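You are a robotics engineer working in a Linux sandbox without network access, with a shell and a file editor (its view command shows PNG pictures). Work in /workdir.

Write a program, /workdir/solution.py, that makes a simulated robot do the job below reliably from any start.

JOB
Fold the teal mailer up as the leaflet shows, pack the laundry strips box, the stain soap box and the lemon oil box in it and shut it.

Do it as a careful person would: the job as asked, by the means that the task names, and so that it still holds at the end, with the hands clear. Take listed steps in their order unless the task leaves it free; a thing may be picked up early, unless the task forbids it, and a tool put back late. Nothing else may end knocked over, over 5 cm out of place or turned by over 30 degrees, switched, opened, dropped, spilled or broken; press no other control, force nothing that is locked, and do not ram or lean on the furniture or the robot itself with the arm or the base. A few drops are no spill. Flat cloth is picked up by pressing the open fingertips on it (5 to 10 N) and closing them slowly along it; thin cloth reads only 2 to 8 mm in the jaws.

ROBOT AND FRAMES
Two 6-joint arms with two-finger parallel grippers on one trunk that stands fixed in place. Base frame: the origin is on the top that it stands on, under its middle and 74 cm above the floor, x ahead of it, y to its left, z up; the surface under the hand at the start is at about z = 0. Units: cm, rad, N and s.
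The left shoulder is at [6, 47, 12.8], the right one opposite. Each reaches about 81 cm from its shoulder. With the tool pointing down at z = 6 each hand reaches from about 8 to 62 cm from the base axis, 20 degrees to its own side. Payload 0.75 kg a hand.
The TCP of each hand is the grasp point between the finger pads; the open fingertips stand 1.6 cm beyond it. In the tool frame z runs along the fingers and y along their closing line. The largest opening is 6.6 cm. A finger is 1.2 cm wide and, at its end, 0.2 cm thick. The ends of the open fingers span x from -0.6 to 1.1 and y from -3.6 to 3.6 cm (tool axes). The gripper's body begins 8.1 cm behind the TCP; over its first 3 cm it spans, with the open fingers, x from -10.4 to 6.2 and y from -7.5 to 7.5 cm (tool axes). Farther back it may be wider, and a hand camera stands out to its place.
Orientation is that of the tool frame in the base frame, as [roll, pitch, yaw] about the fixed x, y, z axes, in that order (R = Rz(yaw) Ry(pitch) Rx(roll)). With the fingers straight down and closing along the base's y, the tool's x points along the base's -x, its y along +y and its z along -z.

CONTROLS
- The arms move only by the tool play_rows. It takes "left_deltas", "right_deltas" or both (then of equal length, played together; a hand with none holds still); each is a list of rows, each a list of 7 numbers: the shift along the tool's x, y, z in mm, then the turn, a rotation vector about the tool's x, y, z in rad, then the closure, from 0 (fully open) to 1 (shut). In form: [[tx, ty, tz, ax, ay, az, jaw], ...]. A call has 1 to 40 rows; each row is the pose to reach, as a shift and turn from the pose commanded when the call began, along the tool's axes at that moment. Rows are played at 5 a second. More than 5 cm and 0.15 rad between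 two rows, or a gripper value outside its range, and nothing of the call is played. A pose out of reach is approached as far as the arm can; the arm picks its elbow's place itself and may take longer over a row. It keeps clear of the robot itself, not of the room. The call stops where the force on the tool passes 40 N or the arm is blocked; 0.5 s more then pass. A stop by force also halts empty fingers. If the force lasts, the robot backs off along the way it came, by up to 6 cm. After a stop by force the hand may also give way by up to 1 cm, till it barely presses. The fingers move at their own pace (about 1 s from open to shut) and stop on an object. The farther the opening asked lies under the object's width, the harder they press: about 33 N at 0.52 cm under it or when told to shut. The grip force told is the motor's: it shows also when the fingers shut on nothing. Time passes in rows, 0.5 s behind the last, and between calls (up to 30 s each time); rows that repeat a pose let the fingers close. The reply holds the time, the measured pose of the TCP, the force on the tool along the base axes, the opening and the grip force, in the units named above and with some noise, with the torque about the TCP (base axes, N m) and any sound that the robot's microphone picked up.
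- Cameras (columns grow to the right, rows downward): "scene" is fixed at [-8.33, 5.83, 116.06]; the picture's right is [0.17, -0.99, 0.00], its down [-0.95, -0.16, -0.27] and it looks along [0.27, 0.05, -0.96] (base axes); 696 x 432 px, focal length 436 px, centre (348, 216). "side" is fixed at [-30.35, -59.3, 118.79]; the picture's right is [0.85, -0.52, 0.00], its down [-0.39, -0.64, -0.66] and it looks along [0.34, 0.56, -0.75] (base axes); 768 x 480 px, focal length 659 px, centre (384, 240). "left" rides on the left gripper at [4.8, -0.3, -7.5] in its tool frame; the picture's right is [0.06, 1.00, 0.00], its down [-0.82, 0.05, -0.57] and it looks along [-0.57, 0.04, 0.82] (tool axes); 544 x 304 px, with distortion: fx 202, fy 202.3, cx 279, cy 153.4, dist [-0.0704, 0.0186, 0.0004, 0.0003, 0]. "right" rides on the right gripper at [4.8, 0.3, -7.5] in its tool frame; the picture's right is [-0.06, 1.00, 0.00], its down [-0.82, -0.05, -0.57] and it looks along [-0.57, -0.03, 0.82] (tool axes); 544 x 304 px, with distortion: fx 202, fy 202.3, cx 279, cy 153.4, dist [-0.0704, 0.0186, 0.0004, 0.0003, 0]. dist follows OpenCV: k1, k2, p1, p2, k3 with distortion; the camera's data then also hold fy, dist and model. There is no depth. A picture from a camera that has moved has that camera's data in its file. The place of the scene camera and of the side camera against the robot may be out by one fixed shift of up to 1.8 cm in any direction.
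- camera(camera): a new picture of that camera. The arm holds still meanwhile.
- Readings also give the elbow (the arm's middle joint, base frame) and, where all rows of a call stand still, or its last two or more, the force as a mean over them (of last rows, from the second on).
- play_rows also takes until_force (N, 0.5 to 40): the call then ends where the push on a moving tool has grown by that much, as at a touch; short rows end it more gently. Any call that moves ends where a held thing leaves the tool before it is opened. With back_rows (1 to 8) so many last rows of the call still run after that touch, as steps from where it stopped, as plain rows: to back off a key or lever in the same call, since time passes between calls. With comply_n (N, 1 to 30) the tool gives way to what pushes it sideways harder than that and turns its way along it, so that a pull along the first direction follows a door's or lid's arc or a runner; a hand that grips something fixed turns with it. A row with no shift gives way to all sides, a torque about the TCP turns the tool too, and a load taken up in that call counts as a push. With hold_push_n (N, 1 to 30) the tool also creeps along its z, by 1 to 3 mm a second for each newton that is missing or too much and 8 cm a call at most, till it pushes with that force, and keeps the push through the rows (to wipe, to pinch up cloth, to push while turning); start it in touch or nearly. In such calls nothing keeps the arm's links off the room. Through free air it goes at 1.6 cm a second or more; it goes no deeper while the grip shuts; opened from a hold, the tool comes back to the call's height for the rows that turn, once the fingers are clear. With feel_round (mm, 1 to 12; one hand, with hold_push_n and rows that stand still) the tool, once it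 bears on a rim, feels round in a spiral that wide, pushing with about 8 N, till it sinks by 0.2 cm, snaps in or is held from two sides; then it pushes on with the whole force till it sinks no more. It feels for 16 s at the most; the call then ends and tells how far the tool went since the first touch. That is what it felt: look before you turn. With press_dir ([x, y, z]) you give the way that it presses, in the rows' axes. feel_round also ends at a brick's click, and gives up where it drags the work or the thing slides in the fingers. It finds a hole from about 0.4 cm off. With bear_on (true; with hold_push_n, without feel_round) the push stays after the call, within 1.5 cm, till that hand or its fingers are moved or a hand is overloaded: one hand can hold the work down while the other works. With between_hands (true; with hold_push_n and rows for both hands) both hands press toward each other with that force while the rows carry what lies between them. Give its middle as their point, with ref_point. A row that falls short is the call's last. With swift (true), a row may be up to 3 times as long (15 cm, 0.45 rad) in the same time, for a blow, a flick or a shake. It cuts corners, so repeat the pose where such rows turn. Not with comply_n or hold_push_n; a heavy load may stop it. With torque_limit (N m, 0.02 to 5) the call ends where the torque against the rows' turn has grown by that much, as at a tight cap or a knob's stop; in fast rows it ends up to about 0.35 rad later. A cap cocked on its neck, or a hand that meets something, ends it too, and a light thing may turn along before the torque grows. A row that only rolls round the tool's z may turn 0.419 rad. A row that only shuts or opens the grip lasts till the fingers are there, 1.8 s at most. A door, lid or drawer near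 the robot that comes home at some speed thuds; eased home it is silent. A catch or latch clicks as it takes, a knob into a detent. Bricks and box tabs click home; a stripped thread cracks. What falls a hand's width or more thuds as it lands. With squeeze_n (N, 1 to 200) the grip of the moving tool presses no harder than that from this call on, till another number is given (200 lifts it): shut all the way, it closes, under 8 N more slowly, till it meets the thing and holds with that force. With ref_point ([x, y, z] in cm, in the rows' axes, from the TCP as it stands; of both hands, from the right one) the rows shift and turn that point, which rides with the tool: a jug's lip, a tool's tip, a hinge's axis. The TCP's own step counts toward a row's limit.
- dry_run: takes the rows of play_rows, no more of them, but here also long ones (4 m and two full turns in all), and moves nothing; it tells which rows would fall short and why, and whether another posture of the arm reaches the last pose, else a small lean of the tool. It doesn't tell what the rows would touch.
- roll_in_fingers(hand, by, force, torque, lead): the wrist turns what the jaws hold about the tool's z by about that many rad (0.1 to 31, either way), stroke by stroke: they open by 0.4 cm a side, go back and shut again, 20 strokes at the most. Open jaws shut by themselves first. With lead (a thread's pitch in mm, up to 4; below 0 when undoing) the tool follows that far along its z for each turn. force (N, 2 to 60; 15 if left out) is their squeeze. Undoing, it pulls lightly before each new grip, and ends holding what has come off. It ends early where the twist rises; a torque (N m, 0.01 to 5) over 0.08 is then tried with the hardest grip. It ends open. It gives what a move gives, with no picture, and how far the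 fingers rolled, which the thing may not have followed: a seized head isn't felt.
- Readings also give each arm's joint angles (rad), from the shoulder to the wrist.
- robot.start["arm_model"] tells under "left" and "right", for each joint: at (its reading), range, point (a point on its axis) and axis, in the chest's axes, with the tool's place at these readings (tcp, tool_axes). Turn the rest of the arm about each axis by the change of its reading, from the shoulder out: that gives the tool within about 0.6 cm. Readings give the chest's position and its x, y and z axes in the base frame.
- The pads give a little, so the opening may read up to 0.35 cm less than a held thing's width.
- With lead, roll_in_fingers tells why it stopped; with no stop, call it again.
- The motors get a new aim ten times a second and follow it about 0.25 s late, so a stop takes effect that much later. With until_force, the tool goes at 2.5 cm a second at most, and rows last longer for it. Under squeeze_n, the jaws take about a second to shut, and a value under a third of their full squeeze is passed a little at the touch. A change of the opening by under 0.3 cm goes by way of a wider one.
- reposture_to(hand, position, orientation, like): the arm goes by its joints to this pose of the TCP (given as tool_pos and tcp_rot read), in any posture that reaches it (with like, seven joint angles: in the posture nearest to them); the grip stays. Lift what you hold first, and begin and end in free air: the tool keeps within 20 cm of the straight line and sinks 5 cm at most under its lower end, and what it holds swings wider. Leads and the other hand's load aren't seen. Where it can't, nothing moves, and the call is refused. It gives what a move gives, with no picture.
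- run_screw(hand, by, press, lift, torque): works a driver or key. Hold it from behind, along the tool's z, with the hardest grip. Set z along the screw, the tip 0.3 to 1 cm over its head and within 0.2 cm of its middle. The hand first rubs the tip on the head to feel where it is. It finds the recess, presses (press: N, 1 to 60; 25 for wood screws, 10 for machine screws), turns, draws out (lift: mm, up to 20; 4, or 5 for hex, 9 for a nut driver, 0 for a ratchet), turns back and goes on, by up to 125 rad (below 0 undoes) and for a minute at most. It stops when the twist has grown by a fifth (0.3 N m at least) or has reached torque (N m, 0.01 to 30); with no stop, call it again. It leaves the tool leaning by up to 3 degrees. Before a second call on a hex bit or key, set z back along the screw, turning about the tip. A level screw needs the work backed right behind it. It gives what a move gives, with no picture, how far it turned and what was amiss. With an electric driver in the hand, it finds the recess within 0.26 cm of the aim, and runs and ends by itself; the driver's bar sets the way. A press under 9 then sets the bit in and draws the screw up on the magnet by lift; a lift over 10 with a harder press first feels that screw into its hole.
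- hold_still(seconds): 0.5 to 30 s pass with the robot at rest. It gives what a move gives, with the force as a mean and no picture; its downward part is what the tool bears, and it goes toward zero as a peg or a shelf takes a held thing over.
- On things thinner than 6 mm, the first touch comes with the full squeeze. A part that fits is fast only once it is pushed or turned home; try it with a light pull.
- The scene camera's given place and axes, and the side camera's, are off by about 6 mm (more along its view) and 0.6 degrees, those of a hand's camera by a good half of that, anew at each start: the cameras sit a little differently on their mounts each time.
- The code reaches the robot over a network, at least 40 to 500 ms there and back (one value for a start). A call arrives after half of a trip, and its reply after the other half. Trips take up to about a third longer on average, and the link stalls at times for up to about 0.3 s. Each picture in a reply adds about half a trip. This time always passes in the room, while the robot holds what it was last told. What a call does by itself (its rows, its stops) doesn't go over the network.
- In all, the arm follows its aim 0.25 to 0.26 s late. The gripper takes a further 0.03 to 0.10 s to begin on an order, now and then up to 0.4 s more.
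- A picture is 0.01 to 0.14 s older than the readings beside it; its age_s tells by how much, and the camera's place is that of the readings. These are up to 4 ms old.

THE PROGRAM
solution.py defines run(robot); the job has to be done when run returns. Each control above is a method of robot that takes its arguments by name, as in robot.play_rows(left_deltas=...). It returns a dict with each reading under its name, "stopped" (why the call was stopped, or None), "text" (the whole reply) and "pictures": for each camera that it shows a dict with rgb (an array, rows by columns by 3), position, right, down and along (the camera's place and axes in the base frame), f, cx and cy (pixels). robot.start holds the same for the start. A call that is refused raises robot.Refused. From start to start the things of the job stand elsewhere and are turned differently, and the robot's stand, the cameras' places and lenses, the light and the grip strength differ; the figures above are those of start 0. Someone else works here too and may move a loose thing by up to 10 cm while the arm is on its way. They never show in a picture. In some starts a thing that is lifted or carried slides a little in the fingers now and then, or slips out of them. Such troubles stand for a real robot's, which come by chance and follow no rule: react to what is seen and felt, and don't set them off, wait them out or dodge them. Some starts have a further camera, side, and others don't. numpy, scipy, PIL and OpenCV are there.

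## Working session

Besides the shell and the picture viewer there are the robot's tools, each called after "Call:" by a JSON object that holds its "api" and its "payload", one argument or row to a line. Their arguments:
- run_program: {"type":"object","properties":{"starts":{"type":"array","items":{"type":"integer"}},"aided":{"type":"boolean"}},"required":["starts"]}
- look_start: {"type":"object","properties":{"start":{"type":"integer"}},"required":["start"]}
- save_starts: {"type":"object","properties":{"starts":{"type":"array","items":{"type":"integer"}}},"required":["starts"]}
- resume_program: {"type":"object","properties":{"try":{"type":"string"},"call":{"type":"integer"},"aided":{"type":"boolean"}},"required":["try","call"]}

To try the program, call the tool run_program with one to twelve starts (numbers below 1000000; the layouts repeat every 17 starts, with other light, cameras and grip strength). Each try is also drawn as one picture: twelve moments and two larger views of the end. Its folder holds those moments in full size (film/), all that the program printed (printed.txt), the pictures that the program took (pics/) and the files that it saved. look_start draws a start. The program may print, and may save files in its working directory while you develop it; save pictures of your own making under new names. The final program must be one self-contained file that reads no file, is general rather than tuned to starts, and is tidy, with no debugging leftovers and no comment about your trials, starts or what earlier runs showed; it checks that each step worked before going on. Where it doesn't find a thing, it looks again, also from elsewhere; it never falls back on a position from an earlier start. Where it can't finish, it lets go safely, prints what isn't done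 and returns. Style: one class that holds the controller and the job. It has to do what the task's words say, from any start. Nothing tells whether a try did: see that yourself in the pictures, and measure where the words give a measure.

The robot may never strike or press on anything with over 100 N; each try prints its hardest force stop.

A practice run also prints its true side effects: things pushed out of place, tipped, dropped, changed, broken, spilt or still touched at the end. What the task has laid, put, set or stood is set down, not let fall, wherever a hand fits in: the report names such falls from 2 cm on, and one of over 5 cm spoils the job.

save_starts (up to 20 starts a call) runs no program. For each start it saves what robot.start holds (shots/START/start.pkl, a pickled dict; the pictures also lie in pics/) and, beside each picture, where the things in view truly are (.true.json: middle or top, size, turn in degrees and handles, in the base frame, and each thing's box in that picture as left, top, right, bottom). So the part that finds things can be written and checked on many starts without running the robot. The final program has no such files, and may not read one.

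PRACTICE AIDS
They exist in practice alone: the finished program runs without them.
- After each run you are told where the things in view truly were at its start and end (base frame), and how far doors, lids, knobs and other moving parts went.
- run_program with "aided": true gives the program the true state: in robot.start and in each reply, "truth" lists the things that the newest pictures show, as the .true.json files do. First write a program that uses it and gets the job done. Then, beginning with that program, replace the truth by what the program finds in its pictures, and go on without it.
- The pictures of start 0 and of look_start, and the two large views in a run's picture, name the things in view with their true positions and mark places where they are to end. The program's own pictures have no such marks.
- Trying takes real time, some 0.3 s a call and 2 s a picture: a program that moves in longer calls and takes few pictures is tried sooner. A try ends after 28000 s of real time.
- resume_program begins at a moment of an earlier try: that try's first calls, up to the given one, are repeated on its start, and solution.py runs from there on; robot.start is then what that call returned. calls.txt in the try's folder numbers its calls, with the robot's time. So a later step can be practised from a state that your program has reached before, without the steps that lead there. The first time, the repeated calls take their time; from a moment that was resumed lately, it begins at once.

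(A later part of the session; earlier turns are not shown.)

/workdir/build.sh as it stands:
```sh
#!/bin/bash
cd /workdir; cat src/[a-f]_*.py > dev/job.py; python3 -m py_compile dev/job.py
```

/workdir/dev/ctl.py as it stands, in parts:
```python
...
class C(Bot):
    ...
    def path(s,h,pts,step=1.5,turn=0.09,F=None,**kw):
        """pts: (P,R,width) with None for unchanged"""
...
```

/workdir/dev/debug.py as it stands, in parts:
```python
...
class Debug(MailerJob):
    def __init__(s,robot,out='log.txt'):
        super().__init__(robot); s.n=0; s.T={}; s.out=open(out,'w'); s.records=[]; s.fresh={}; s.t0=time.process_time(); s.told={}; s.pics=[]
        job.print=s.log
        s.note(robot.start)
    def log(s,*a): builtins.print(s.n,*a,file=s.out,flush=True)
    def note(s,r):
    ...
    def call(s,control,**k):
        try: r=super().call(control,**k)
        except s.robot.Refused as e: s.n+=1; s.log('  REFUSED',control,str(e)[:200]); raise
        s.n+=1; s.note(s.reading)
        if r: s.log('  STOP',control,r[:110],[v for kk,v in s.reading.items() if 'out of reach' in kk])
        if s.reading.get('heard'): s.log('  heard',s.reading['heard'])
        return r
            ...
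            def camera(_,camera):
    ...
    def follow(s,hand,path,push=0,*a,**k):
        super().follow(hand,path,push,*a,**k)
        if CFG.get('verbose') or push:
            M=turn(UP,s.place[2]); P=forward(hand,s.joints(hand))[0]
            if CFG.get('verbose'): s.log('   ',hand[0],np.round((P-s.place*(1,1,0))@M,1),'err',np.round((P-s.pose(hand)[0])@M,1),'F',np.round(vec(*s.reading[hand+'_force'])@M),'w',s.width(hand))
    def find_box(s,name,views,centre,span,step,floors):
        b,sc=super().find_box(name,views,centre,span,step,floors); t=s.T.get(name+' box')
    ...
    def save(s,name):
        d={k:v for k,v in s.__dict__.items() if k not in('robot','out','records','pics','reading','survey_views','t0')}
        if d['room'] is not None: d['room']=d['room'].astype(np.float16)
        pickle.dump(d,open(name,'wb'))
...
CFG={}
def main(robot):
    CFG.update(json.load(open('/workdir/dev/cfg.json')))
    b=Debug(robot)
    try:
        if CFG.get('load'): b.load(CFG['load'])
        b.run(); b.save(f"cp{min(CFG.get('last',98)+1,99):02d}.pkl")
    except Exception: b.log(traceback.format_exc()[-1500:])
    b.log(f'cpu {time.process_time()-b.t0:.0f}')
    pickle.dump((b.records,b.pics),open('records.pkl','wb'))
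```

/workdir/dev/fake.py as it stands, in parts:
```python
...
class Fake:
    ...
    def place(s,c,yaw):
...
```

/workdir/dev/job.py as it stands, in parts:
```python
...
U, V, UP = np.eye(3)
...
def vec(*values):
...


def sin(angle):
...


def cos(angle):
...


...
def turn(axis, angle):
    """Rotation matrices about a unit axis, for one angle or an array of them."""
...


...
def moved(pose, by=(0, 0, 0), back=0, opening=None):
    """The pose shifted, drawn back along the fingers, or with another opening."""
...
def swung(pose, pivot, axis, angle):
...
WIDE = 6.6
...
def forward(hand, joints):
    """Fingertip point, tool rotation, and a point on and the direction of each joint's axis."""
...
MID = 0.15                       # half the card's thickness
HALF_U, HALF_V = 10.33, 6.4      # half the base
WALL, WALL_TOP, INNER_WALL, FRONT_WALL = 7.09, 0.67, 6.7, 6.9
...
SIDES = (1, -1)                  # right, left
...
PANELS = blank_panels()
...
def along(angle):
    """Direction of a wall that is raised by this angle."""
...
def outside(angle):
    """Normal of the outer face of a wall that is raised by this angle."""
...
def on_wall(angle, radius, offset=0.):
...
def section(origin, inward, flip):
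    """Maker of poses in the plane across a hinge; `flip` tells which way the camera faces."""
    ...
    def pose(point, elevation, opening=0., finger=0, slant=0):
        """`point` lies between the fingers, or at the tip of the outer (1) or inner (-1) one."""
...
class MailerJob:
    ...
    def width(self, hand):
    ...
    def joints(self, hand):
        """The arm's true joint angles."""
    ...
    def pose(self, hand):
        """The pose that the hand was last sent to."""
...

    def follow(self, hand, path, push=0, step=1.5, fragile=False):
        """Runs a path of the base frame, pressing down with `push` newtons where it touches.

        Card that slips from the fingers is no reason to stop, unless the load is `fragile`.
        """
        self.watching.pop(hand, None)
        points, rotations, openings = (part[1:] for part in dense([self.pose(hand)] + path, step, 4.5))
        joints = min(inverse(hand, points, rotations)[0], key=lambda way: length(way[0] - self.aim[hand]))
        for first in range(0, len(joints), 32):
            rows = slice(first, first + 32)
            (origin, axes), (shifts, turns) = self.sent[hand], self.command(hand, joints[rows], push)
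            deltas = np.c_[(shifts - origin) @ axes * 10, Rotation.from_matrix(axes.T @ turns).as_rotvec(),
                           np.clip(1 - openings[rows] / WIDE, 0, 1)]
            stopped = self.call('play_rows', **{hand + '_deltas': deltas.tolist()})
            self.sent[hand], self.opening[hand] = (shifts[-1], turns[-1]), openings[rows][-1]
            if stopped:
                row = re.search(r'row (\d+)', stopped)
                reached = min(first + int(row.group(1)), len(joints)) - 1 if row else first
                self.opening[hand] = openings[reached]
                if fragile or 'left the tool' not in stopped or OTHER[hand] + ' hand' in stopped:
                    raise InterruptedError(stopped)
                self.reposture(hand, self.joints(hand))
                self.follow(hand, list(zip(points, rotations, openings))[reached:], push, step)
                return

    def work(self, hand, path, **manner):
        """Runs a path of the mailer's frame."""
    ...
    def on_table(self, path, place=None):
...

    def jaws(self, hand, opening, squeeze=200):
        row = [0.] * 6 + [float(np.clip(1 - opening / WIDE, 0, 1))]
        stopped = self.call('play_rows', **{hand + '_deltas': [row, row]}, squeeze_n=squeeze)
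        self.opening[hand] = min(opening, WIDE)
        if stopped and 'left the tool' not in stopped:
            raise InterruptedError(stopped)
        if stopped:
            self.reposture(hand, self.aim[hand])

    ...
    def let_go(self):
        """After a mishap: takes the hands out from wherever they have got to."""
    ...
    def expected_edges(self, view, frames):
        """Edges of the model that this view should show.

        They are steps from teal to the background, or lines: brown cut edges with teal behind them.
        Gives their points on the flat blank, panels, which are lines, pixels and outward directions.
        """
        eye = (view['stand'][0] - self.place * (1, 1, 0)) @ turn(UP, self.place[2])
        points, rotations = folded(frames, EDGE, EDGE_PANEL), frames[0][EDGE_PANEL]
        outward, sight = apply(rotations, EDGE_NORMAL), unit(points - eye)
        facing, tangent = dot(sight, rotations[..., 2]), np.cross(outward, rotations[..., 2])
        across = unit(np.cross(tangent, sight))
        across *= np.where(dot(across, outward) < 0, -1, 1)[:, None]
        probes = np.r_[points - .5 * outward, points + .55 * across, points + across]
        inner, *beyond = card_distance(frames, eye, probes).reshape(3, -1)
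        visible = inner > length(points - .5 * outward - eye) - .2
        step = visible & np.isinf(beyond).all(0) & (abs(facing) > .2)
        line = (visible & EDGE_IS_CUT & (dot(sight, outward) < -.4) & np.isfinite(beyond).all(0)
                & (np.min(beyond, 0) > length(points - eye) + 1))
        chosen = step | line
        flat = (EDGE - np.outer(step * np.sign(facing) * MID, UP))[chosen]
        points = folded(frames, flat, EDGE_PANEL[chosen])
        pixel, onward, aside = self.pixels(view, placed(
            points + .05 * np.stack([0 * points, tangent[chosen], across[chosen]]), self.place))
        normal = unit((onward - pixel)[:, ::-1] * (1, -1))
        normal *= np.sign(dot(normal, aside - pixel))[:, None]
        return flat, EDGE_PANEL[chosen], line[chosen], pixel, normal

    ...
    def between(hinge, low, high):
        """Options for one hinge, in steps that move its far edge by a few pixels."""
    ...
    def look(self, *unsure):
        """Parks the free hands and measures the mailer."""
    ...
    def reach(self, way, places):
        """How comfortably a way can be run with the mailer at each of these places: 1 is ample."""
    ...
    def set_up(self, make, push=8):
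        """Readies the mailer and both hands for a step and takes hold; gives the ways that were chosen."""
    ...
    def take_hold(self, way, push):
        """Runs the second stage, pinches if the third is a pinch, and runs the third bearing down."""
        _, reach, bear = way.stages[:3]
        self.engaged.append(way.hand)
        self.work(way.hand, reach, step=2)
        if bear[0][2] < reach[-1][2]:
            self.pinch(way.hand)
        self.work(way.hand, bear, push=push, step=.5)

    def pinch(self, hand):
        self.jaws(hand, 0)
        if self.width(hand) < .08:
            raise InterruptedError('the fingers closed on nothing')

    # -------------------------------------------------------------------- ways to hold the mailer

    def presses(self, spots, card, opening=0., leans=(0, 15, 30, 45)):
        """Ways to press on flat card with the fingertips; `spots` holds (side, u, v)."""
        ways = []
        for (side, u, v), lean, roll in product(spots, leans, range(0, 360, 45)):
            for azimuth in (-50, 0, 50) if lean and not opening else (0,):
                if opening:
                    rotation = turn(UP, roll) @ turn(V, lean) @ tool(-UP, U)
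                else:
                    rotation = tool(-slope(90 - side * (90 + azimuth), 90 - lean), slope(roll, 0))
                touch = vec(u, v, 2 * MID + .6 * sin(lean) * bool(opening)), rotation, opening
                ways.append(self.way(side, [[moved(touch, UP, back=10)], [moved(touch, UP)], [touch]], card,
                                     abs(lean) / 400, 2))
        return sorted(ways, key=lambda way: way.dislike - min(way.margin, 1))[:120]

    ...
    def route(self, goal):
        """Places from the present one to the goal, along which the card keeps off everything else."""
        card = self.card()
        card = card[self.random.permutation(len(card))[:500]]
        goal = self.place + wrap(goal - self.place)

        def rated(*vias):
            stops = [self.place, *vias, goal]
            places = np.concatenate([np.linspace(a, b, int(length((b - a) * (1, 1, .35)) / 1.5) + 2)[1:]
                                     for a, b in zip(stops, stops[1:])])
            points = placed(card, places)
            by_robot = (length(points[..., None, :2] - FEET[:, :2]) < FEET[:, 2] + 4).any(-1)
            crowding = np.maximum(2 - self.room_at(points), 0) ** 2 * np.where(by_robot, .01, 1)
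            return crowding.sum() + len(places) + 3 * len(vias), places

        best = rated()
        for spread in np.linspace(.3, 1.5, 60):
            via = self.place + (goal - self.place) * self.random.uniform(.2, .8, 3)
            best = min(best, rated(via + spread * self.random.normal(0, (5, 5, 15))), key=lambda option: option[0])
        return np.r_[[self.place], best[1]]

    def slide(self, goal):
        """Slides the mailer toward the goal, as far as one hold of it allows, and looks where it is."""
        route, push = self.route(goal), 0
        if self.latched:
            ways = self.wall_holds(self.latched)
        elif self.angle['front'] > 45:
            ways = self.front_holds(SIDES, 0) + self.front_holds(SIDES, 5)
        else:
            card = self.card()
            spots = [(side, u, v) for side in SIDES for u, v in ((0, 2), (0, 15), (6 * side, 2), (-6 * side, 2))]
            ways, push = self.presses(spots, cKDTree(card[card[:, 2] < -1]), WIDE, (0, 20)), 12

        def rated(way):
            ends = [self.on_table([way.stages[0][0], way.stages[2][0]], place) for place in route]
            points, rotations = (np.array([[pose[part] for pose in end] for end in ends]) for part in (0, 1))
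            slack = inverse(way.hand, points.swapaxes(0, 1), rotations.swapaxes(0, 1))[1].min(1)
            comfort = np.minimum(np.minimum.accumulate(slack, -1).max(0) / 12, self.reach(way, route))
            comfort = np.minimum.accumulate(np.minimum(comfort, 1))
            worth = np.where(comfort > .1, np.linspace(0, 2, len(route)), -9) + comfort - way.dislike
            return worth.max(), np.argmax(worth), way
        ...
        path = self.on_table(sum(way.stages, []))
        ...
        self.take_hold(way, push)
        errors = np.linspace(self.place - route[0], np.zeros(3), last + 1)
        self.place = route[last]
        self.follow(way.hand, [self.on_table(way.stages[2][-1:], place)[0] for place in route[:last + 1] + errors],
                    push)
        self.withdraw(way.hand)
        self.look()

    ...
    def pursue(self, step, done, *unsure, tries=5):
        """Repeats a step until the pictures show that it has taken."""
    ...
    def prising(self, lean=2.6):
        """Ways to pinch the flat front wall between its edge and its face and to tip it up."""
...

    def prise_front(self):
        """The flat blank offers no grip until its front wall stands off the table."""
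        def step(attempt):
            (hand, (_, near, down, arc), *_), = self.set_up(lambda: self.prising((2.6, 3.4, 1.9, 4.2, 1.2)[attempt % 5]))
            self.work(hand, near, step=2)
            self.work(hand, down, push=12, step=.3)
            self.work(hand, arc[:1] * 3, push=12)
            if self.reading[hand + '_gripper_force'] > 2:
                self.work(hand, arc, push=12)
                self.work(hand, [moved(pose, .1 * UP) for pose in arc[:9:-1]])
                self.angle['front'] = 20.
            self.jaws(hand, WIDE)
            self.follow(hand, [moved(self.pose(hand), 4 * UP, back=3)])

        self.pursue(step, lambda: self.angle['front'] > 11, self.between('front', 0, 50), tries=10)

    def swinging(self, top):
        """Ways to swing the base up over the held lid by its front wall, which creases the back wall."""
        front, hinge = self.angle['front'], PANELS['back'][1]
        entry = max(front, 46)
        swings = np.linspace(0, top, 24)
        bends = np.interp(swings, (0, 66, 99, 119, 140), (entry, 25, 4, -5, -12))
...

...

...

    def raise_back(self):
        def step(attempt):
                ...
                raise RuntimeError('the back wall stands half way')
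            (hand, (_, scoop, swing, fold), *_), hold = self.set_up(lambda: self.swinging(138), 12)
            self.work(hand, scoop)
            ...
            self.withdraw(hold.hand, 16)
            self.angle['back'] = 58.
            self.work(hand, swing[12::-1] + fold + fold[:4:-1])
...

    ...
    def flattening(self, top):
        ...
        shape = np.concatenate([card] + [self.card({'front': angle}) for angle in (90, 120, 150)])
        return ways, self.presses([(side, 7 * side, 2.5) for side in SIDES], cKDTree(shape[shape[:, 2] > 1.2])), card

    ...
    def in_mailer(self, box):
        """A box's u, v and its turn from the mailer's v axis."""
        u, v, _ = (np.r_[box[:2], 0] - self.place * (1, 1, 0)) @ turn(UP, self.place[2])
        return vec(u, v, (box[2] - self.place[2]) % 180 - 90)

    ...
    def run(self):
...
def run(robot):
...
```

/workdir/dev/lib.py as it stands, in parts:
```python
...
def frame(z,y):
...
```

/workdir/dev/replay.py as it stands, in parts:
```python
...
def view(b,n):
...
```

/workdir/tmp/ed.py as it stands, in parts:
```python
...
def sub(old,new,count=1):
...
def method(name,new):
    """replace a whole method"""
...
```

```bash
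cd /workdir; python3 - <<'E'
s=open('dev/debug.py').read()
s=s.replace("s.told={}; s.pics=[]","s.told={}; s.pics=[]; s.calls=[]")
s=s.replace("        s.n+=1; s.note(s.reading)\n","        s.n+=1; s.note(s.reading); s.calls.append(dict(n=s.n,control=control,reading={kk:v for kk,v in s.reading.items() if kk not in('pictures','text')},aim=dict(s.aim),place=s.place.copy(),errors=s.errors.copy()))\n")
s=s.replace("'records','pics','reading'","'records','pics','calls','reading'")
s=s.replace("pickle.dump((b.records,b.pics),","pickle.dump((b.records,b.pics,b.calls),")
s=s.replace("        b.run(); b.save(","        if CFG.get('exp'): exec(open(CFG['exp']).read(),dict(globals(),b=b))\n        else: b.run()\n        b.save(")
s=s.replace("""        if CFG.get('verbose') or push:
            M=turn(UP,s.place[2]); P=forward(hand,s.joints(hand))[0]
            if CFG.get('verbose'): s.log('   ',hand[0],np.round((P-s.place*(1,1,0))@M,1),'err',np.round((P-s.pose(hand)[0])@M,1),'F',np.round(vec(*s.reading[hand+'_force'])@M),'w',s.width(hand))
""","""        if CFG.get('verbose'): s.ts(hand)
    def ts(s,hand,tag=''):
        M=turn(UP,s.place[2]); P,R=forward(hand,s.joints(hand))[:2]; a,Ra,_=s.pose(hand)
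        s.log('   ',tag,hand[0],np.round((P-s.place*(1,1,0))@M,1),'err',np.round((P-a)@M,2),'r',np.round(Rotation.from_matrix(R@Ra.T).as_rotvec(degrees=True)@M,1),'F',np.round(vec(*s.reading[hand+'_force'])@M),'w',s.width(hand),'g',s.reading[hand+'_gripper_force'])
    def snap(s,name,*cams):
        ims=[cv2.resize(s.robot.camera(camera=c)['pictures'][c]['rgb'][...,::-1],(544,304)) for c in cams]; s.n+=len(cams); cv2.imwrite(name+'.png',np.hstack(ims))
""")
open('dev/debug.py','w').write(s)
E
cat > tmp/e1.py <<'E'
for lean,push in((2.6,12),(1.3,12),(0,12)):
    (hand,(_,near,down,arc),*_),=b.set_up(lambda: b.prising(lean))
    b.work(hand,near,step=2); b.ts(hand,'near')
    b.work(hand,down,push=0,step=.3); b.ts(hand,'down0')
    b.work(hand,down,push=push,step=.3); b.ts(hand,'down'); b.snap(f'x{lean}_0',hand)
    b.work(hand,arc[:1]*3,push=push); b.ts(hand,'shut'); b.snap(f'x{lean}_1',hand)
    b.work(hand,arc[:3],push=push); b.ts(hand,'6'); b.snap(f'x{lean}_2',hand)
    b.work(hand,arc[3:8],push=push); b.ts(hand,'21'); b.snap(f'x{lean}_3',hand)
    b.work(hand,arc[7::-1],push=0)
    b.jaws(hand,WIDE); b.follow(hand,[moved(b.pose(hand),4*UP,back=3)]); b.let_go(); b.look(b.between('front',0,50))
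E
echo '{"load":"/workdir/runs/050_start2/cp01.pkl","exp":"/workdir/tmp/e1.py"}' > dev/cfg.json
```

```text
(no output)
```

Call:
{"api": "resume_program", "payload": {
  "try": "050_start2",
  "call": 90,
  "aided": true
}}

```text
start 2: the program ran to its end; ended at 107 s after 4 calls; force stops 0; side effects: none; picture: runs/051_start2/film.png
truly, at the start (base frame, cm): teal mailer middle [10.8, 20.3, 0.2], turned -111.0 degrees; laundry strips box middle [27.7, -22.1, 1.7], turned -76.0 degrees; teal mailer inside top [11.2, 20.2, 0.3], turned -111.0 degrees; stain soap box middle [18.9, -24.3, 1.8], turned -76.0 degrees; lemon oil box middle [10.7, -26.4, 1.8], turned -76.0 degrees; teal mailer tuck flap middle [38.0, 9.8, 0.2], turned to -0.0 degrees (shut 90.0, open 0.0); teal mailer lid middle [29.2, 13.2, 0.2], turned to -0.0 degrees (shut 90.0, open 0.0); teal mailer right lid wing middle [25.0, 2.1, 0.2], turned to 0.0 degrees (shut 90.0, open 0.0); teal mailer left lid wing middle [33.6, 24.2, 0.2], turned to 0.0 degrees (shut 90.0, open 0.0); teal mailer back wall middle [20.1, 16.7, 0.2], turned to -0.0 degrees (shut 90.0, open 0.0); small black board middle [19.2, -24.3, 0.5], turned -76.0 degrees; teal mailer right back ear middle [15.3, 4.8, 0.2], turned to 0.0 degrees (shut 90.0, open 0.0); teal mailer left back ear middle [24.6, 28.8, 0.2], turned to 0.0 degrees (shut 90.0, open 0.0); teal mailer right outer wall middle [5.8, 7.4, 0.2], turned to 0.0 degrees (shut 90.0, open 0.0); teal mailer left outer wall middle [15.9, 33.3, 0.2], turned to 0.0 degrees (shut 90.0, open 0.0); teal mailer right wall top middle [4.4, 3.8, 0.2], turned to 0.0 degrees (shut 90.0, open 0.0)
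truly, at the end (base frame, cm): teal mailer middle [26.2, 19.2, 0.2], turned -107.0 degrees; laundry strips box middle [27.7, -22.1, 1.7], turned -76.0 degrees; teal mailer inside top [26.6, 19.1, 0.3], turned -107.0 degrees; stain soap box middle [18.9, -24.3, 1.8], turned -76.0 degrees; lemon oil box middle [10.7, -26.4, 1.8], turned -76.0 degrees; teal mailer front wall middle [16.7, 22.0, 0.2], turned to 0.2 degrees (shut 90.0, open 0.0); teal mailer right front ear middle [13.1, 9.6, 0.2], turned to 0.1 degrees (shut 90.0, open 0.0); teal mailer left front ear middle [20.5, 34.3, 0.2], turned to 0.2 degrees (shut 90.0, open 0.0); teal mailer right outer wall middle [22.2, 5.9, 0.2], turned to 0.0 degrees (shut 90.0, open 0.0); teal mailer right wall top middle [21.1, 2.1, 0.2], turned to -0.0 degrees (shut 90.0, open 0.0); teal mailer left outer wall middle [30.2, 32.5, 0.2], turned to 0.0 degrees (shut 90.0, open 0.0); teal mailer right inner wall middle [20.0, -1.5, 0.2], turned to -0.0 degrees (shut 90.0, open 0.0); teal mailer back wall middle [35.8, 16.3, 0.2], turned to 0.0 degrees (shut 90.0, open 0.0); teal mailer left wall top middle [31.3, 36.2, 0.2], turned to -0.0 degrees (shut 90.0, open 0.0); teal mailer right back ear middle [31.9, 4.0, 0.2], turned to 0.0 degrees (shut 90.0, open 0.0); teal mailer left inner wall middle [32.4, 39.9, 0.2], turned to 0.0 degrees (shut 90.0, open 0.0)
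truly, parts that move: teal mailer tuck flap turns from 90 (shut) to 0 (open) degrees: -0 at the start, -0 to -0 on the way, 0 at the end; teal mailer lid turns from 90 (shut) to 0 (open) degrees: -0 at the start, -0.1 to -0 on the way, -0 at the end; teal mailer right lid wing turns from 90 (shut) to 0 (open) degrees: 0 at the start, 0 to 0.1 on the way, 0.1 at the end; teal mailer left lid wing turns from 90 (shut) to 0 (open) degrees: 0 at the start, 0 to 0.1 on the way, 0.1 at the end; teal mailer back wall turns from 90 (shut) to 0 (open) degrees: -0 at the start, -0 to -0 on the way, 0 at the end; teal mailer right back ear turns from 90 (shut) to 0 (open) degrees: 0 at the start, 0 to 0 on the way, 0 at the end; teal mailer left back ear turns from 90 (shut) to 0 (open) degrees: 0 at the start, 0 to 0 on the way, 0 at the end; teal mailer right outer wall turns from 90 (shut) to 0 (open) degrees: 0 at the start, 0 to 0.1 on the way, 0 at the end
```

```bash
cd /workdir; d=$(ls -d runs/* | tail -1); echo $d; cat $d/log.txt; python3 - $d <<'E'
import cv2,numpy as np,sys
d=sys.argv[1]
cv2.imwrite('tmp/a.png',np.vstack([np.hstack([cv2.imread(f'{d}/x{l}_{k}.png')[30:230,130:430] for k in range(4)]) for l in(2.6,1.3,0)]))
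E
```

```text
runs/051_start2
90   plan stay c1.0 left#5/8 m2.0 r1.6
94  glance 25.6,19.4,-106 off 0.6,-0.2,-1 
94 Traceback (most recent call last):
  File "/workdir/dev/debug.py", line 105, in main
    if CFG.get('exp'): exec(open(CFG['exp']).read(),dict(globals(),b=b))
                       ~~~~^^^^^^^^^^^^^^^^^^^^^^^^^^^^^^^^^^^^^^^^^^^^^
  File "<string>", line 2, in <module>
  File "/workdir/dev/job.py", line 1021, in set_up
    self.glance()
    ~~~~~~~~~~~^^
  File "/workdir/dev/job.py", line 824, in glance
    raise InterruptedError('the mailer has moved')
InterruptedError: the mailer has moved

94 cpu 1[ WARN:0@0.009] global loadsave.cpp:275 findDecoder imread_('runs/051_start2/x2.6_0.png'): can't open/read file: check file path/integrity
Traceback (most recent call last):
  File "<stdin>", line 3, in <module>
TypeError: 'NoneType' object is not subscriptable
```

View /workdir/tmp/a.png

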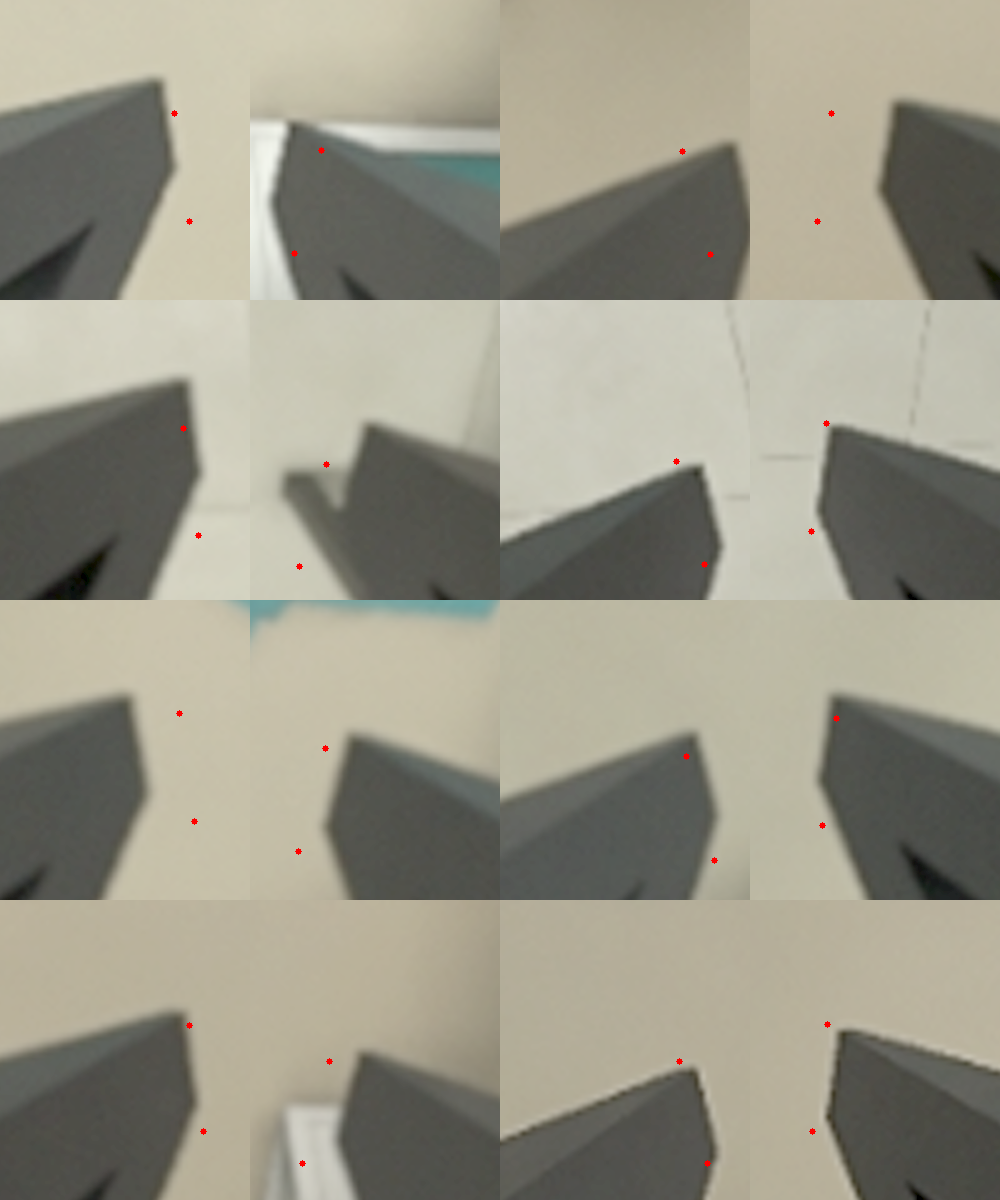

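```bash
cd /workdir; sed -i "s/        if CFG.get('load'): b.load(CFG\['load'\])/        if CFG.get('load'): b.load(CFG['load']); b.look()/" dev/debug.py; grep -n "b.load" dev/debug.py
```

```text
104:        if CFG.get('load'): b.load(CFG['load']); b.look()
```

Call:
{"api": "resume_program", "payload": {
  "try": "050_start2",
  "call": 90,
  "aided": true
}}

```text
start 2: the program ran to its end; ended at 174 s after 77 calls; force stops 0; side effects: none; picture: runs/052_start2/film.png
truly, at the start (base frame, cm): teal mailer middle [10.8, 20.3, 0.2], turned -111.0 degrees; laundry strips box middle [27.7, -22.1, 1.7], turned -76.0 degrees; teal mailer inside top [11.2, 20.2, 0.3], turned -111.0 degrees; stain soap box middle [18.9, -24.3, 1.8], turned -76.0 degrees; lemon oil box middle [10.7, -26.4, 1.8], turned -76.0 degrees; teal mailer tuck flap middle [38.0, 9.8, 0.2], turned to -0.0 degrees (shut 90.0, open 0.0); teal mailer lid middle [29.2, 13.2, 0.2], turned to -0.0 degrees (shut 90.0, open 0.0); teal mailer right lid wing middle [25.0, 2.1, 0.2], turned to 0.0 degrees (shut 90.0, open 0.0); teal mailer left lid wing middle [33.6, 24.2, 0.2], turned to 0.0 degrees (shut 90.0, open 0.0); teal mailer back wall middle [20.1, 16.7, 0.2], turned to -0.0 degrees (shut 90.0, open 0.0); small black board middle [19.2, -24.3, 0.5], turned -76.0 degrees; teal mailer right back ear middle [15.3, 4.8, 0.2], turned to 0.0 degrees (shut 90.0, open 0.0); teal mailer left back ear middle [24.6, 28.8, 0.2], turned to 0.0 degrees (shut 90.0, open 0.0); teal mailer right outer wall middle [5.8, 7.4, 0.2], turned to 0.0 degrees (shut 90.0, open 0.0); teal mailer left outer wall middle [15.9, 33.3, 0.2], turned to 0.0 degrees (shut 90.0, open 0.0); teal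 mailer right wall top middle [4.4, 3.8, 0.2], turned to 0.0 degrees (shut 90.0, open 0.0)
truly, at the end (base frame, cm): teal mailer middle [27.1, 18.6, 0.2], turned -106.0 degrees; laundry strips box middle [27.7, -22.1, 1.7], turned -76.0 degrees; teal mailer inside top [27.5, 18.5, 0.3], turned -106.0 degrees; stain soap box middle [18.9, -24.3, 1.8], turned -76.0 degrees; lemon oil box middle [10.7, -26.4, 1.8], turned -76.0 degrees; teal mailer right outer wall middle [23.2, 5.3, 0.2], turned to 0.1 degrees (shut 90.0, open 0.0); teal mailer right wall top middle [22.2, 1.5, 0.2], turned to -0.1 degrees (shut 90.0, open 0.0); teal mailer right inner wall middle [21.1, -2.2, 0.2], turned to -0.1 degrees (shut 90.0, open 0.0); teal mailer right front ear middle [14.1, 8.9, 0.5], turned to 0.3 degrees (shut 90.0, open 0.0); teal mailer right back ear middle [33.0, 3.5, 0.2], turned to 0.2 degrees (shut 90.0, open 0.0); teal mailer front wall middle [17.6, 21.4, 0.5], turned to 5.8 degrees (shut 90.0, open 0.0); teal mailer left front ear middle [21.2, 33.7, 0.6], turned to 1.1 degrees (shut 90.0, open 0.0); teal mailer left outer wall middle [30.9, 32.0, 0.2], turned to 0.1 degrees (shut 90.0, open 0.0); teal mailer left wall top middle [32.0, 35.7, 0.2], turned to -0.1 degrees (shut 90.0, open 0.0); teal mailer back wall middle [36.7, 15.9, 0.2], turned to -0.2 degrees (shut 90.0, open 0.0); teal mailer left back ear middle [40.1, 28.3, 0.2], turned to 0.2 degrees (shut 90.0, open 0.0)
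truly, parts that move: teal mailer tuck flap turns from 90 (shut) to 0 (open) degrees: -0 at the start, -0 to -0 on the way, -0 at the end; teal mailer lid turns from 90 (shut) to 0 (open) degrees: -0 at the start, -0 to -0 on the way, -0 at the end; teal mailer right lid wing turns from 90 (shut) to 0 (open) degrees: 0 at the start, 0 to 0 on the way, 0 at the end; teal mailer left lid wing turns from 90 (shut) to 0 (open) degrees: 0 at the start, 0 to 0 on the way, 0 at the end; teal mailer back wall turns from 90 (shut) to 0 (open) degrees: -0 at the start, -1 to -0 on the way, -0.2 at the end; teal mailer right back ear turns from 90 (shut) to 0 (open) degrees: 0 at the start, 0 to 0.2 on the way, 0.2 at the end; teal mailer left back ear turns from 90 (shut) to 0 (open) degrees: 0 at the start, 0 to 0.2 on the way, 0.2 at the end; teal mailer right outer wall turns from 90 (shut) to 0 (open) degrees: 0 at the start, 0 to 0.6 on the way, 0.1 at the end
```

```bash
cd /workdir; d=$(ls -d runs/* | tail -1); echo $d; cat $d/log.txt; python3 - $d <<'E'
import cv2,numpy as np,sys
d=sys.argv[1]
cv2.imwrite('tmp/a.png',np.vstack([np.hstack([cv2.imread(f'{d}/x{l}_{k}.png')[30:230,130:430] for k in range(4)]) for l in(2.6,1.3,0)]))
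E
```

```text
runs/052_start2
93 look 25.7,19.4,-106 off 0.5,-0.2,-1 
93   plan stay c1.0 left#7/8 m2.0 r1.1
97  glance 25.6,19.4,-106 off 0.6,-0.2,-1 
98     near l [ -3.  -10.2   1. ] err [ 0.01  0.06 -0.13] r [0.2 0.2 0.4] F [0. 1. 2.] w 6.61 g 0.2
99     down0 l [ -3.  -10.2   0.2] err [ 0.01  0.1  -0.06] r [0.3 0.3 0.3] F [-0. -1.  5.] w 6.61 g 0.0
100     down l [ -3.  -10.3   0.2] err [-0.01  0.04 -0.11] r [-0.   0.1  0.3] F [ 1.  1. 16.] w 6.6 g 0.1
102     shut l [ -2.9 -10.    0.2] err [ 0.07 -0.13 -0.09] r [-0.1  0.2 -0.3] F [-3. -6. 14.] w 5.65 g 9.8
104     6 l [ -2.9 -10.    0.6] err [ 0.08 -0.18 -0.03] r [-0.2  0.1 -0.3] F [-2. -6. 13.] w 5.65 g 9.5
106     21 l [-2.9 -9.8  1.7] err [ 0.11 -0.15  0.12] r [ 0.2 -0.2 -0.3] F [-3. -7. 18.] w 5.63 g 9.6
117 look 26.5,18.9,-106 off 0.6,-0.2,-1 
117   plan stay c1.0 left#7/8 m1.8 r1.3
121  glance 26.5,18.9,-106 off 0.6,-0.2,-1 
122     near l [ -3.  -10.2   1.1] err [0.02 0.1  0.04] r [-0.  -0.1  0.4] F [0. 1. 1.] w 6.61 g 0.0
123     down0 l [ -3.1 -10.3   0.3] err [-0.05  0.04  0.02] r [-0.  -0.1  0.6] F [-0.  1.  3.] w 6.61 g 0.2
124     down l [ -3.  -10.2   0.3] err [-0.04  0.07 -0.02] r [ 0.2 -0.   0.3] F [-0. -2. 14.] w 6.6 g 0.0
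126     shut l [ -2.9 -10.    0.3] err [ 0.05 -0.11  0.01] r [ 0.   0.1 -0.2] F [-4. -7. 16.] w 5.84 g 18.9
128     6 l [ -2.9 -10.    0.7] err [ 0.05 -0.12  0.07] r [ 0.1 -0.1 -0.2] F [-5. -6. 16.] w 5.79 g 16.4
130     21 l [-2.9 -9.8  1.7] err [ 0.07 -0.18  0.18] r [ 0.1 -0.3 -0.2] F [-5. -7. 20.] w 5.79 g 16.1
141 look 26.5,18.9,-106 off 0.6,-0.2,-0 
141   plan stay c1.0 left#6/8 m1.7 r1.4
146  glance 26.6,18.9,-106 off 0.5,-0.2,-0 
147     near l [ -3.1 -10.2   1.2] err [-0.09  0.06  0.15] r [ 0.2  0.3 -0.2] F [-1.  1.  2.] w 6.57 g 0.1
148     down0 l [ -3.1 -10.2   0.4] err [-0.1   0.05  0.08] r [ 0.1  0.3 -0.2] F [-1. -0.  5.] w 6.59 g 0.1
149     down l [ -3.  -10.2   0.4] err [-0.01  0.06  0.06] r [ 0.3  0.1 -0.2] F [ 2.  0. 14.] w 6.59 g 0.1
151     shut l [ -3.1 -10.2   0.3] err [-0.07 -0.25  0.03] r [ 0.2  0.2 -0.2] F [-4. -9. 18.] w 5.98 g 22.7
153     6 l [ -3.  -10.1   0.8] err [-0.   -0.24  0.13] r [ 0.2 -0.  -0.2] F [-4. -7. 17.] w 5.98 g 22.6
155     21 l [-2.9 -9.7  1.9] err [ 0.13 -0.08  0.3 ] r [-0.  -0.1  0.3] F [-7. -8. 24.] w 5.93 g 19.9
167 look 26.5,18.8,-106 off 0.6,-0.2,-0 
167 cpu 8
```

View /workdir/tmp/a.png

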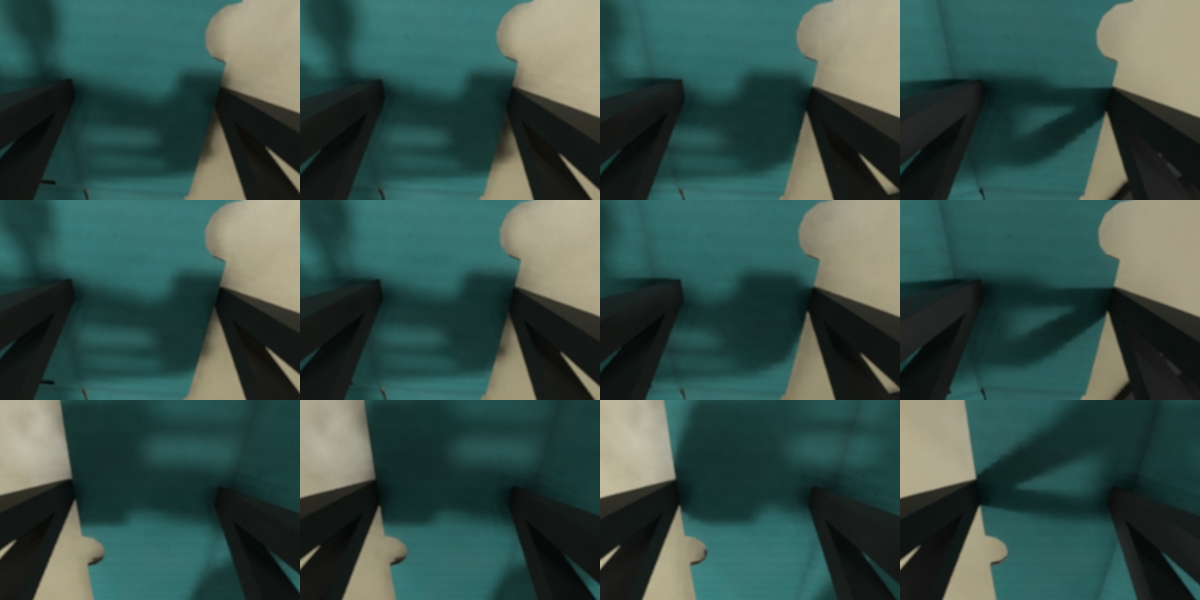

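```bash
cd /workdir; cat > tmp/p1.py <<'E'
import sys; sys.path.insert(0,'/workdir/tmp')
from ed import *
method('prising','''
    def prising(self, lean=1., width=5.6):
        """Ways to pinch the flat front wall between its edge and its face and to tip it up."""
        card, ways = self.card(), []
        tree = cKDTree(card)
        for side, u, flip in product(SIDES, (3, -3), SIDES):
            pose = section(vec(u, -HALF_V, 0), V, flip)
            down = pose(vec(WIDE / 2 - FRONT_WALL - .7, 2 * MID), 90 - lean, WIDE)
            arc = [pose(on_wall(angle, FRONT_WALL - width / 2, -MID), 90 - lean + angle, width - 1)
                   for angle in np.linspace(0, 55, 19)]
            ways.append(self.way(side, [[moved(down, 9 * UP)], [moved(down, .8 * UP)], [down], arc], tree))
        return ways, [], card
''')
method('prise_front','''
    def prise_front(self):
        """The flat blank offers no grip until its front wall stands off the table."""
        def step(attempt):
            way, = self.set_up(lambda: self.prising((1, 0, 2)[attempt % 3]))
            hand, (_, near, down, arc) = way.hand, way.stages
            self.work(hand, near, step=2)
            rise = self.bear_down(hand, down, 12)
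            self.work(hand, [moved(arc[0], rise)] * 5, push=12, squeeze_n=20)
            if self.reading[hand + '_gripper_force'] > 6:
                slip = (5.6 - self.width(hand)) / 2
                arc = [moved(pose, rise + slip * (V * (1 - cos(angle)) + UP * sin(angle)))
                       for pose, angle in zip(arc, np.linspace(0, 55, 19))]
                self.work(hand, arc, push=12)
                self.work(hand, [moved(pose, .1 * UP) for pose in arc[:9:-1]])
                self.angle['front'] = 20.
            self.jaws(hand, WIDE)
            self.follow(hand, [moved(self.pose(hand), 4 * UP, back=3)])

        self.pursue(step, lambda: self.angle['front'] > 11, self.between('front', 0, 50), tries=10)
''')
sub('''    def follow(self, hand, path, push=0, step=1.5, fragile=False):''','''    def follow(self, hand, path, push=0, step=1.5, fragile=False, **options):''')
sub('''**{hand + '_deltas': deltas.tolist()})
            self.sent''','''**{hand + '_deltas': deltas.tolist()}, **options)
            self.sent''')
sub('''        if bear[0][2] < reach[-1][2]:
            self.pinch(way.hand)
        self.work(way.hand, bear, push=push, step=.5)
''','''        if bear[0][2] < reach[-1][2]:
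            self.pinch(way.hand)
            self.work(way.hand, bear, push=push, step=.5)
        else:
            self.bear_down(way.hand, bear, push)

    def bear_down(self, hand, path, push):
        """Sets the fingertips down and presses; tells how far above the path's end they met the card."""
        self.work(hand, path, push=push, step=.3)
        rise = UP * np.clip(forward(hand, self.joints(hand))[0] - self.pose(hand)[0], -.6, .6)
        self.follow(hand, [moved(self.pose(hand), rise)], push)
        return rise
''')
sub('''        errors = np.linspace(self.place - route[0], np.zeros(3), last + 1)
        self.place = route[last]
        self.follow(way.hand, [self.on_table(way.stages[2][-1:], place)[0] for place in route[:last + 1] + errors],
                    push)
''','''        point, rotation, opening = self.pose(way.hand)
        grip = [(self.unplaced(point), turn(UP, -self.place[2]) @ rotation, opening)]
        errors = np.linspace(self.place - route[0], np.zeros(3), last + 1)
        self.place = route[last]
        self.follow(way.hand, [self.on_table(grip, place)[0] for place in route[:last + 1] + errors], push)
''')
sub('''    def jaws(self''','''    def unplaced(self, points):
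        """Points of the base frame in the mailer's frame."""
        return (points - self.place * (1, 1, 0)) @ turn(UP, self.place[2])

    def jaws(self''')
sub('''        eye = (view['stand'][0] - self.place * (1, 1, 0)) @ turn(UP, self.place[2])
''','''        eye = self.unplaced(view['stand'][0])
''')
sub('''        u, v, _ = (np.r_[box[:2], 0] - self.place * (1, 1, 0)) @ turn(UP, self.place[2])
''','''        u, v, _ = self.unplaced(box[:3])
''')
sub('''            card = self.card()
            spots = [(side, u, v) for side in SIDES for u, v in ((0, 2), (0, 15), (6 * side, 2), (-6 * side, 2))]
            ways, push = self.presses(spots, cKDTree(card[card[:, 2] < -1]), WIDE, (0, 20)), 12
''','''            spots = [(side, u, v) for side in SIDES for u, v in ((0, 2), (0, 15), (6 * side, 2), (-6 * side, 2))]
            ways, push = self.presses(spots, self.card(), WIDE, (0, 20)), 10
''')
sub('''        """Ways to press on flat card with the fingertips; `spots` holds (side, u, v)."""
        ways = []
''','''        """Ways to press on flat card with the fingertips; `spots` holds (side, u, v)."""
        ways, card = [], cKDTree(shape[shape[:, 2] > 1.2])
''')
sub('def presses(self, spots, card,','def presses(self, spots, shape,')
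sub("for side in SIDES], cKDTree(shape[shape[:, 2] > 1.2])), card","for side in SIDES], shape), card")
method('swinging','''
    def swinging(self):
        """Ways to swing the base up over the held lid by its front wall, which creases the back wall."""
        front, hinge = self.angle['front'], PANELS['back'][1]
        entry = max(front, 46)
        swings = np.linspace(0, 128, 24)
        bends = np.interp(swings, (0, 60, 95, 128), (entry, 20, -10, -30))
        flat = self.card({'back': 0})
        clouds = [flat]
        for swing, bend in zip(swings[::2], bends[::2]):
            moving = self.card({'front': bend}, ['back', 'lid', 'tuck', *product(('wing', 'back ear'), SIDES)])
            clouds.append(hinge + (moving - hinge) @ turn(U, swing))
        shape, ways = np.concatenate(clouds), []
        for side, u, flip, slant in product(SIDES, (2.5, -2.5), SIDES, (0, 15, 30)):
            pose = section(vec(u, -HALF_V, 0), V, flip)

            def at(point, elevation, opening=0.):
                return pose(point, elevation, opening, slant=side * slant)

            edge = on_wall(front, FRONT_WALL) - .4 * outside(entry)
            depth = min(2.8, (edge[1] - 1.55) / sin(entry))
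            ways.append(self.way(side, [
                [at(edge + 6 * along(entry) + (0, 2), entry, 3.2)],
                [at(edge + 1.5 * along(entry), entry, 3.2), at(edge - depth * along(entry), entry, 3.2),
                 at(on_wall(entry, 4.1), entry, 1)],
                [swung(at(on_wall(bend, 4.1), bend), hinge, U, -swing) for swing, bend in zip(swings, bends)],
                [at(on_wall(angle, 4.1), angle) for angle in np.linspace(entry, 128, 18)]], cKDTree(flat), slant / 300))
        return ways, self.presses([(side, 5 * side, v) for side in SIDES for v in (19, 23)], shape), shape
''')
sub("self.set_up(lambda: self.swinging(138), 12)","self.set_up(self.swinging, 12)")
sub("self.angle['back'] = 58.","self.angle['back'] = 50.")
E
python3 tmp/p1.py && ./build.sh && time python3 tmp/why.py "b.swinging()" 1 2 3 6 14 0
```

```text
layout 1
stations 277 20
work alone [-1.5 -2.3 -1.5  0.1  0.2  0.  -1.5 -2.  -1.6  0.4  0.2  0.1  0.9  0.7  0.3 -1.4 -1.6 -0.8  0.8  0.9  0.3 -1.5 -2.1 -1.5] margins [2.4 2.3 1.8 2.4 2.2 1.6 2.4 2.3 1.8 2.4 2.2 1.6 2.4 2.2 1.6 2.4 2.3 1.8 2.4 2.2 1.6 2.4 2.3 1.8]
12 right [-16.5 -17.5  75. ] T0.38 work1.0 hold1.2 m1.4 pair1.0 free-0.6 [-0.71  0.   -0.71] 0
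13 right [-16.5 -17.5  75. ] T0.38 work0.4 hold1.2 m1.4 pair2.4 free-0.6 [-0.71  0.   -0.71] 0
18 right [-16.5 -17.5  75. ] T0.38 work0.5 hold1.2 m1.4 pair2.3 free-0.6 [-0.71  0.   -0.71] 0
3 left [-16.5  17.5 105. ] T0.11 work0.1 hold1.2 m1.2 pair4.5 free-0.6 [ 0.71 -0.   -0.71] 0
layout 2
stations 373 108
work alone [ -5.5  -2.4  -2.7  -5.5  -0.5   0.4 -10.9  -4.5  -2.8 -10.9  -4.5   0.4   1.    1.    0.9  -1.1  -0.2   0.6   1.    1.    0.6  -0.3   0.6   1. ] margins [2.4 2.3 1.8 2.4 2.2 1.6 2.4 2.3 1.8 2.4 2.2 1.6 2.4 2.2 1.6 2.4 2.3 1.8 2.4 2.2 1.6 2.4 2.3 1.8]
12 left [  23.5   17.5 -105. ] T1.00 work1.4 hold1.2 m1.2 pair1.6 free3.9 [-0.5   0.   -0.87] 15
13 left [  23.5   15.  -105. ] T1.00 work1.1 hold1.2 m1.2 pair2.7 free2.9 [-0.5   0.   -0.87] 11
18 left [  23.5   15.  -105. ] T1.00 work1.1 hold1.2 m1.2 pair2.8 free2.9 [-0.5   0.   -0.87] 11
19 left [ 21.   12.5 -90. ] T0.88 work1.2 hold1.4 m1.4 pair3.9 free1.9 [-0.71  0.   -0.71] 5
layout 3
stations 154 29
work alone [-2.7 -3.5 -3.   0.4 -0.1 -0.7 -2.9 -3.8 -5.  -0.2 -0.2 -0.4  0.8  0.8  0.6 -1.1 -0.2  0.6  0.9  0.7  0.4 -0.3  0.6  1. ] margins [2.4 2.3 1.8 2.4 2.2 1.6 2.4 2.3 1.8 2.4 2.2 1.6 2.4 2.2 1.6 2.4 2.3 1.8 2.4 2.2 1.6 2.4 2.3 1.8]
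23 left [  33.5   32.5 -135. ] T0.85 work0.9 hold0.9 m1.4 pair5.0 free3.1 [-0.71  0.   -0.71] 5
17 left [  36.    32.5 -135. ] T0.39 work0.4 hold0.5 m1.4 pair3.0 free0.6 [-0.71  0.   -0.71] 0
12 left [  18.5   17.5 -105. ] T0.38 work0.7 hold0.6 m1.4 pair0.6 free-0.6 [-0.32 -0.38 -0.87] 0
13 left [  18.5   17.5 -105. ] T0.38 work0.9 hold0.8 m1.3 pair0.6 free-0.6 [-0.26  0.   -0.97] 0
layout 6
stations 215 46
work alone [-12.9  -6.6  -3.  -12.9  -6.6  -1.6 -18.6 -11.8  -5.2 -18.6 -11.8  -5.2   1.    1.    0.6  -1.1  -0.2   0.6   1.    0.8   0.4  -0.3   0.6   1. ] margins [2.4 2.3 1.8 2.4 2.2 1.6 2.4 2.3 1.8 2.4 2.2 1.6 2.4 2.2 1.6 2.4 2.3 1.8 2.4 2.2 1.6 2.4 2.3 1.8]
23 left [  33.5   32.5 -135. ] T0.85 work0.9 hold0.9 m1.4 pair5.0 free3.1 [-0.71  0.   -0.71] 5
12 left [  23.5   22.5 -105. ] T0.73 work0.8 hold1.1 m1.4 pair1.0 free1.1 [-0.71  0.   -0.71] 2
17 left [  36.    32.5 -135. ] T0.39 work0.4 hold0.5 m1.4 pair3.0 free0.6 [-0.71  0.   -0.71] 0
13 left [  16.    17.5 -105. ] T0.38 work0.5 hold0.7 m1.3 pair0.6 free-0.6 [-0.26  0.   -0.97] 0
layout 14
stations 200 35
work alone [-15.4 -12.8  -9.1 -15.4 -12.8  -9.1 -17.9 -14.7 -11.6 -17.9 -14.7 -11.6   0.7   0.8   0.6  -1.1  -0.2   0.6   0.9   0.8   0.4  -0.3   0.6   1. ] margins [2.4 2.3 1.8 2.4 2.2 1.6 2.4 2.3 1.8 2.4 2.2 1.6 2.4 2.2 1.6 2.4 2.3 1.8 2.4 2.2 1.6 2.4 2.3 1.8]
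23 left [  33.5   32.5 -135. ] T0.85 work0.9 hold0.9 m1.4 pair5.0 free3.1 [-0.71  0.   -0.71] 5
17 left [  36.    32.5 -135. ] T0.39 work0.4 hold0.5 m1.4 pair3.0 free0.6 [-0.71  0.   -0.71] 0
22 left [  36.    32.5 -135. ] T0.34 work0.3 hold0.5 m1.4 pair4.4 free0.6 [-0.71  0.   -0.71] 0
12 left [  26.   25. -105.] T0.16 work0.3 hold0.2 m1.4 pair1.0 free-0.6 [-0.71  0.   -0.71] 0
layout 0
stations 322 92
work alone [-11.   -4.6  -2.7 -11.   -4.6   0.4 -13.  -10.   -3.5 -13.  -10.   -3.5   1.    1.    0.6  -1.1  -0.2   0.6   1.    0.8   0.6  -0.3   0.6   1. ] margins [2.4 2.3 1.8 2.4 2.2 1.6 2.4 2.3 1.8 2.4 2.2 1.6 2.4 2.2 1.6 2.4 2.3 1.8 2.4 2.2 1.6 2.4 2.3 1.8]
12 left [  26.   20. -105.] T1.00 work1.1 hold1.2 m1.4 pair1.0 free3.9 [-0.71  0.   -0.71] 9
23 left [  33.5   32.5 -135. ] T0.85 work0.9 hold0.9 m1.4 pair5.0 free3.1 [-0.71  0.   -0.71] 5
18 left [  26.    17.5 -105. ] T0.64 work0.6 hold0.9 m1.2 pair2.8 free1.9 [-0.5   0.   -0.87] 3
13 left [  23.5   17.5 -105. ] T0.62 work0.6 hold1.2 m1.2 pair2.7 free0.6 [-0.5   0.   -0.87] 2
real	0m33.050s
user	0m26.022s
sys	0m7.167s
```

```bash
cd /workdir; python3 - <<'E'
import cv2,numpy as np
L=[cv2.putText(cv2.resize(cv2.imread(f'shots/{i}/pics/000_scene.png'),(464,288)),str(i),(5,25),0,.9,(0,0,255),2) for i in (1,3,6,14,12,7,11,15,16)]
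cv2.imwrite('tmp/a.png',np.vstack([np.hstack(L[k:k+3]) for k in (0,3,6)]))
E
echo '{"first":0,"last":3,"verbose":false}' > dev/cfg.json
```

```text
(no output)
```

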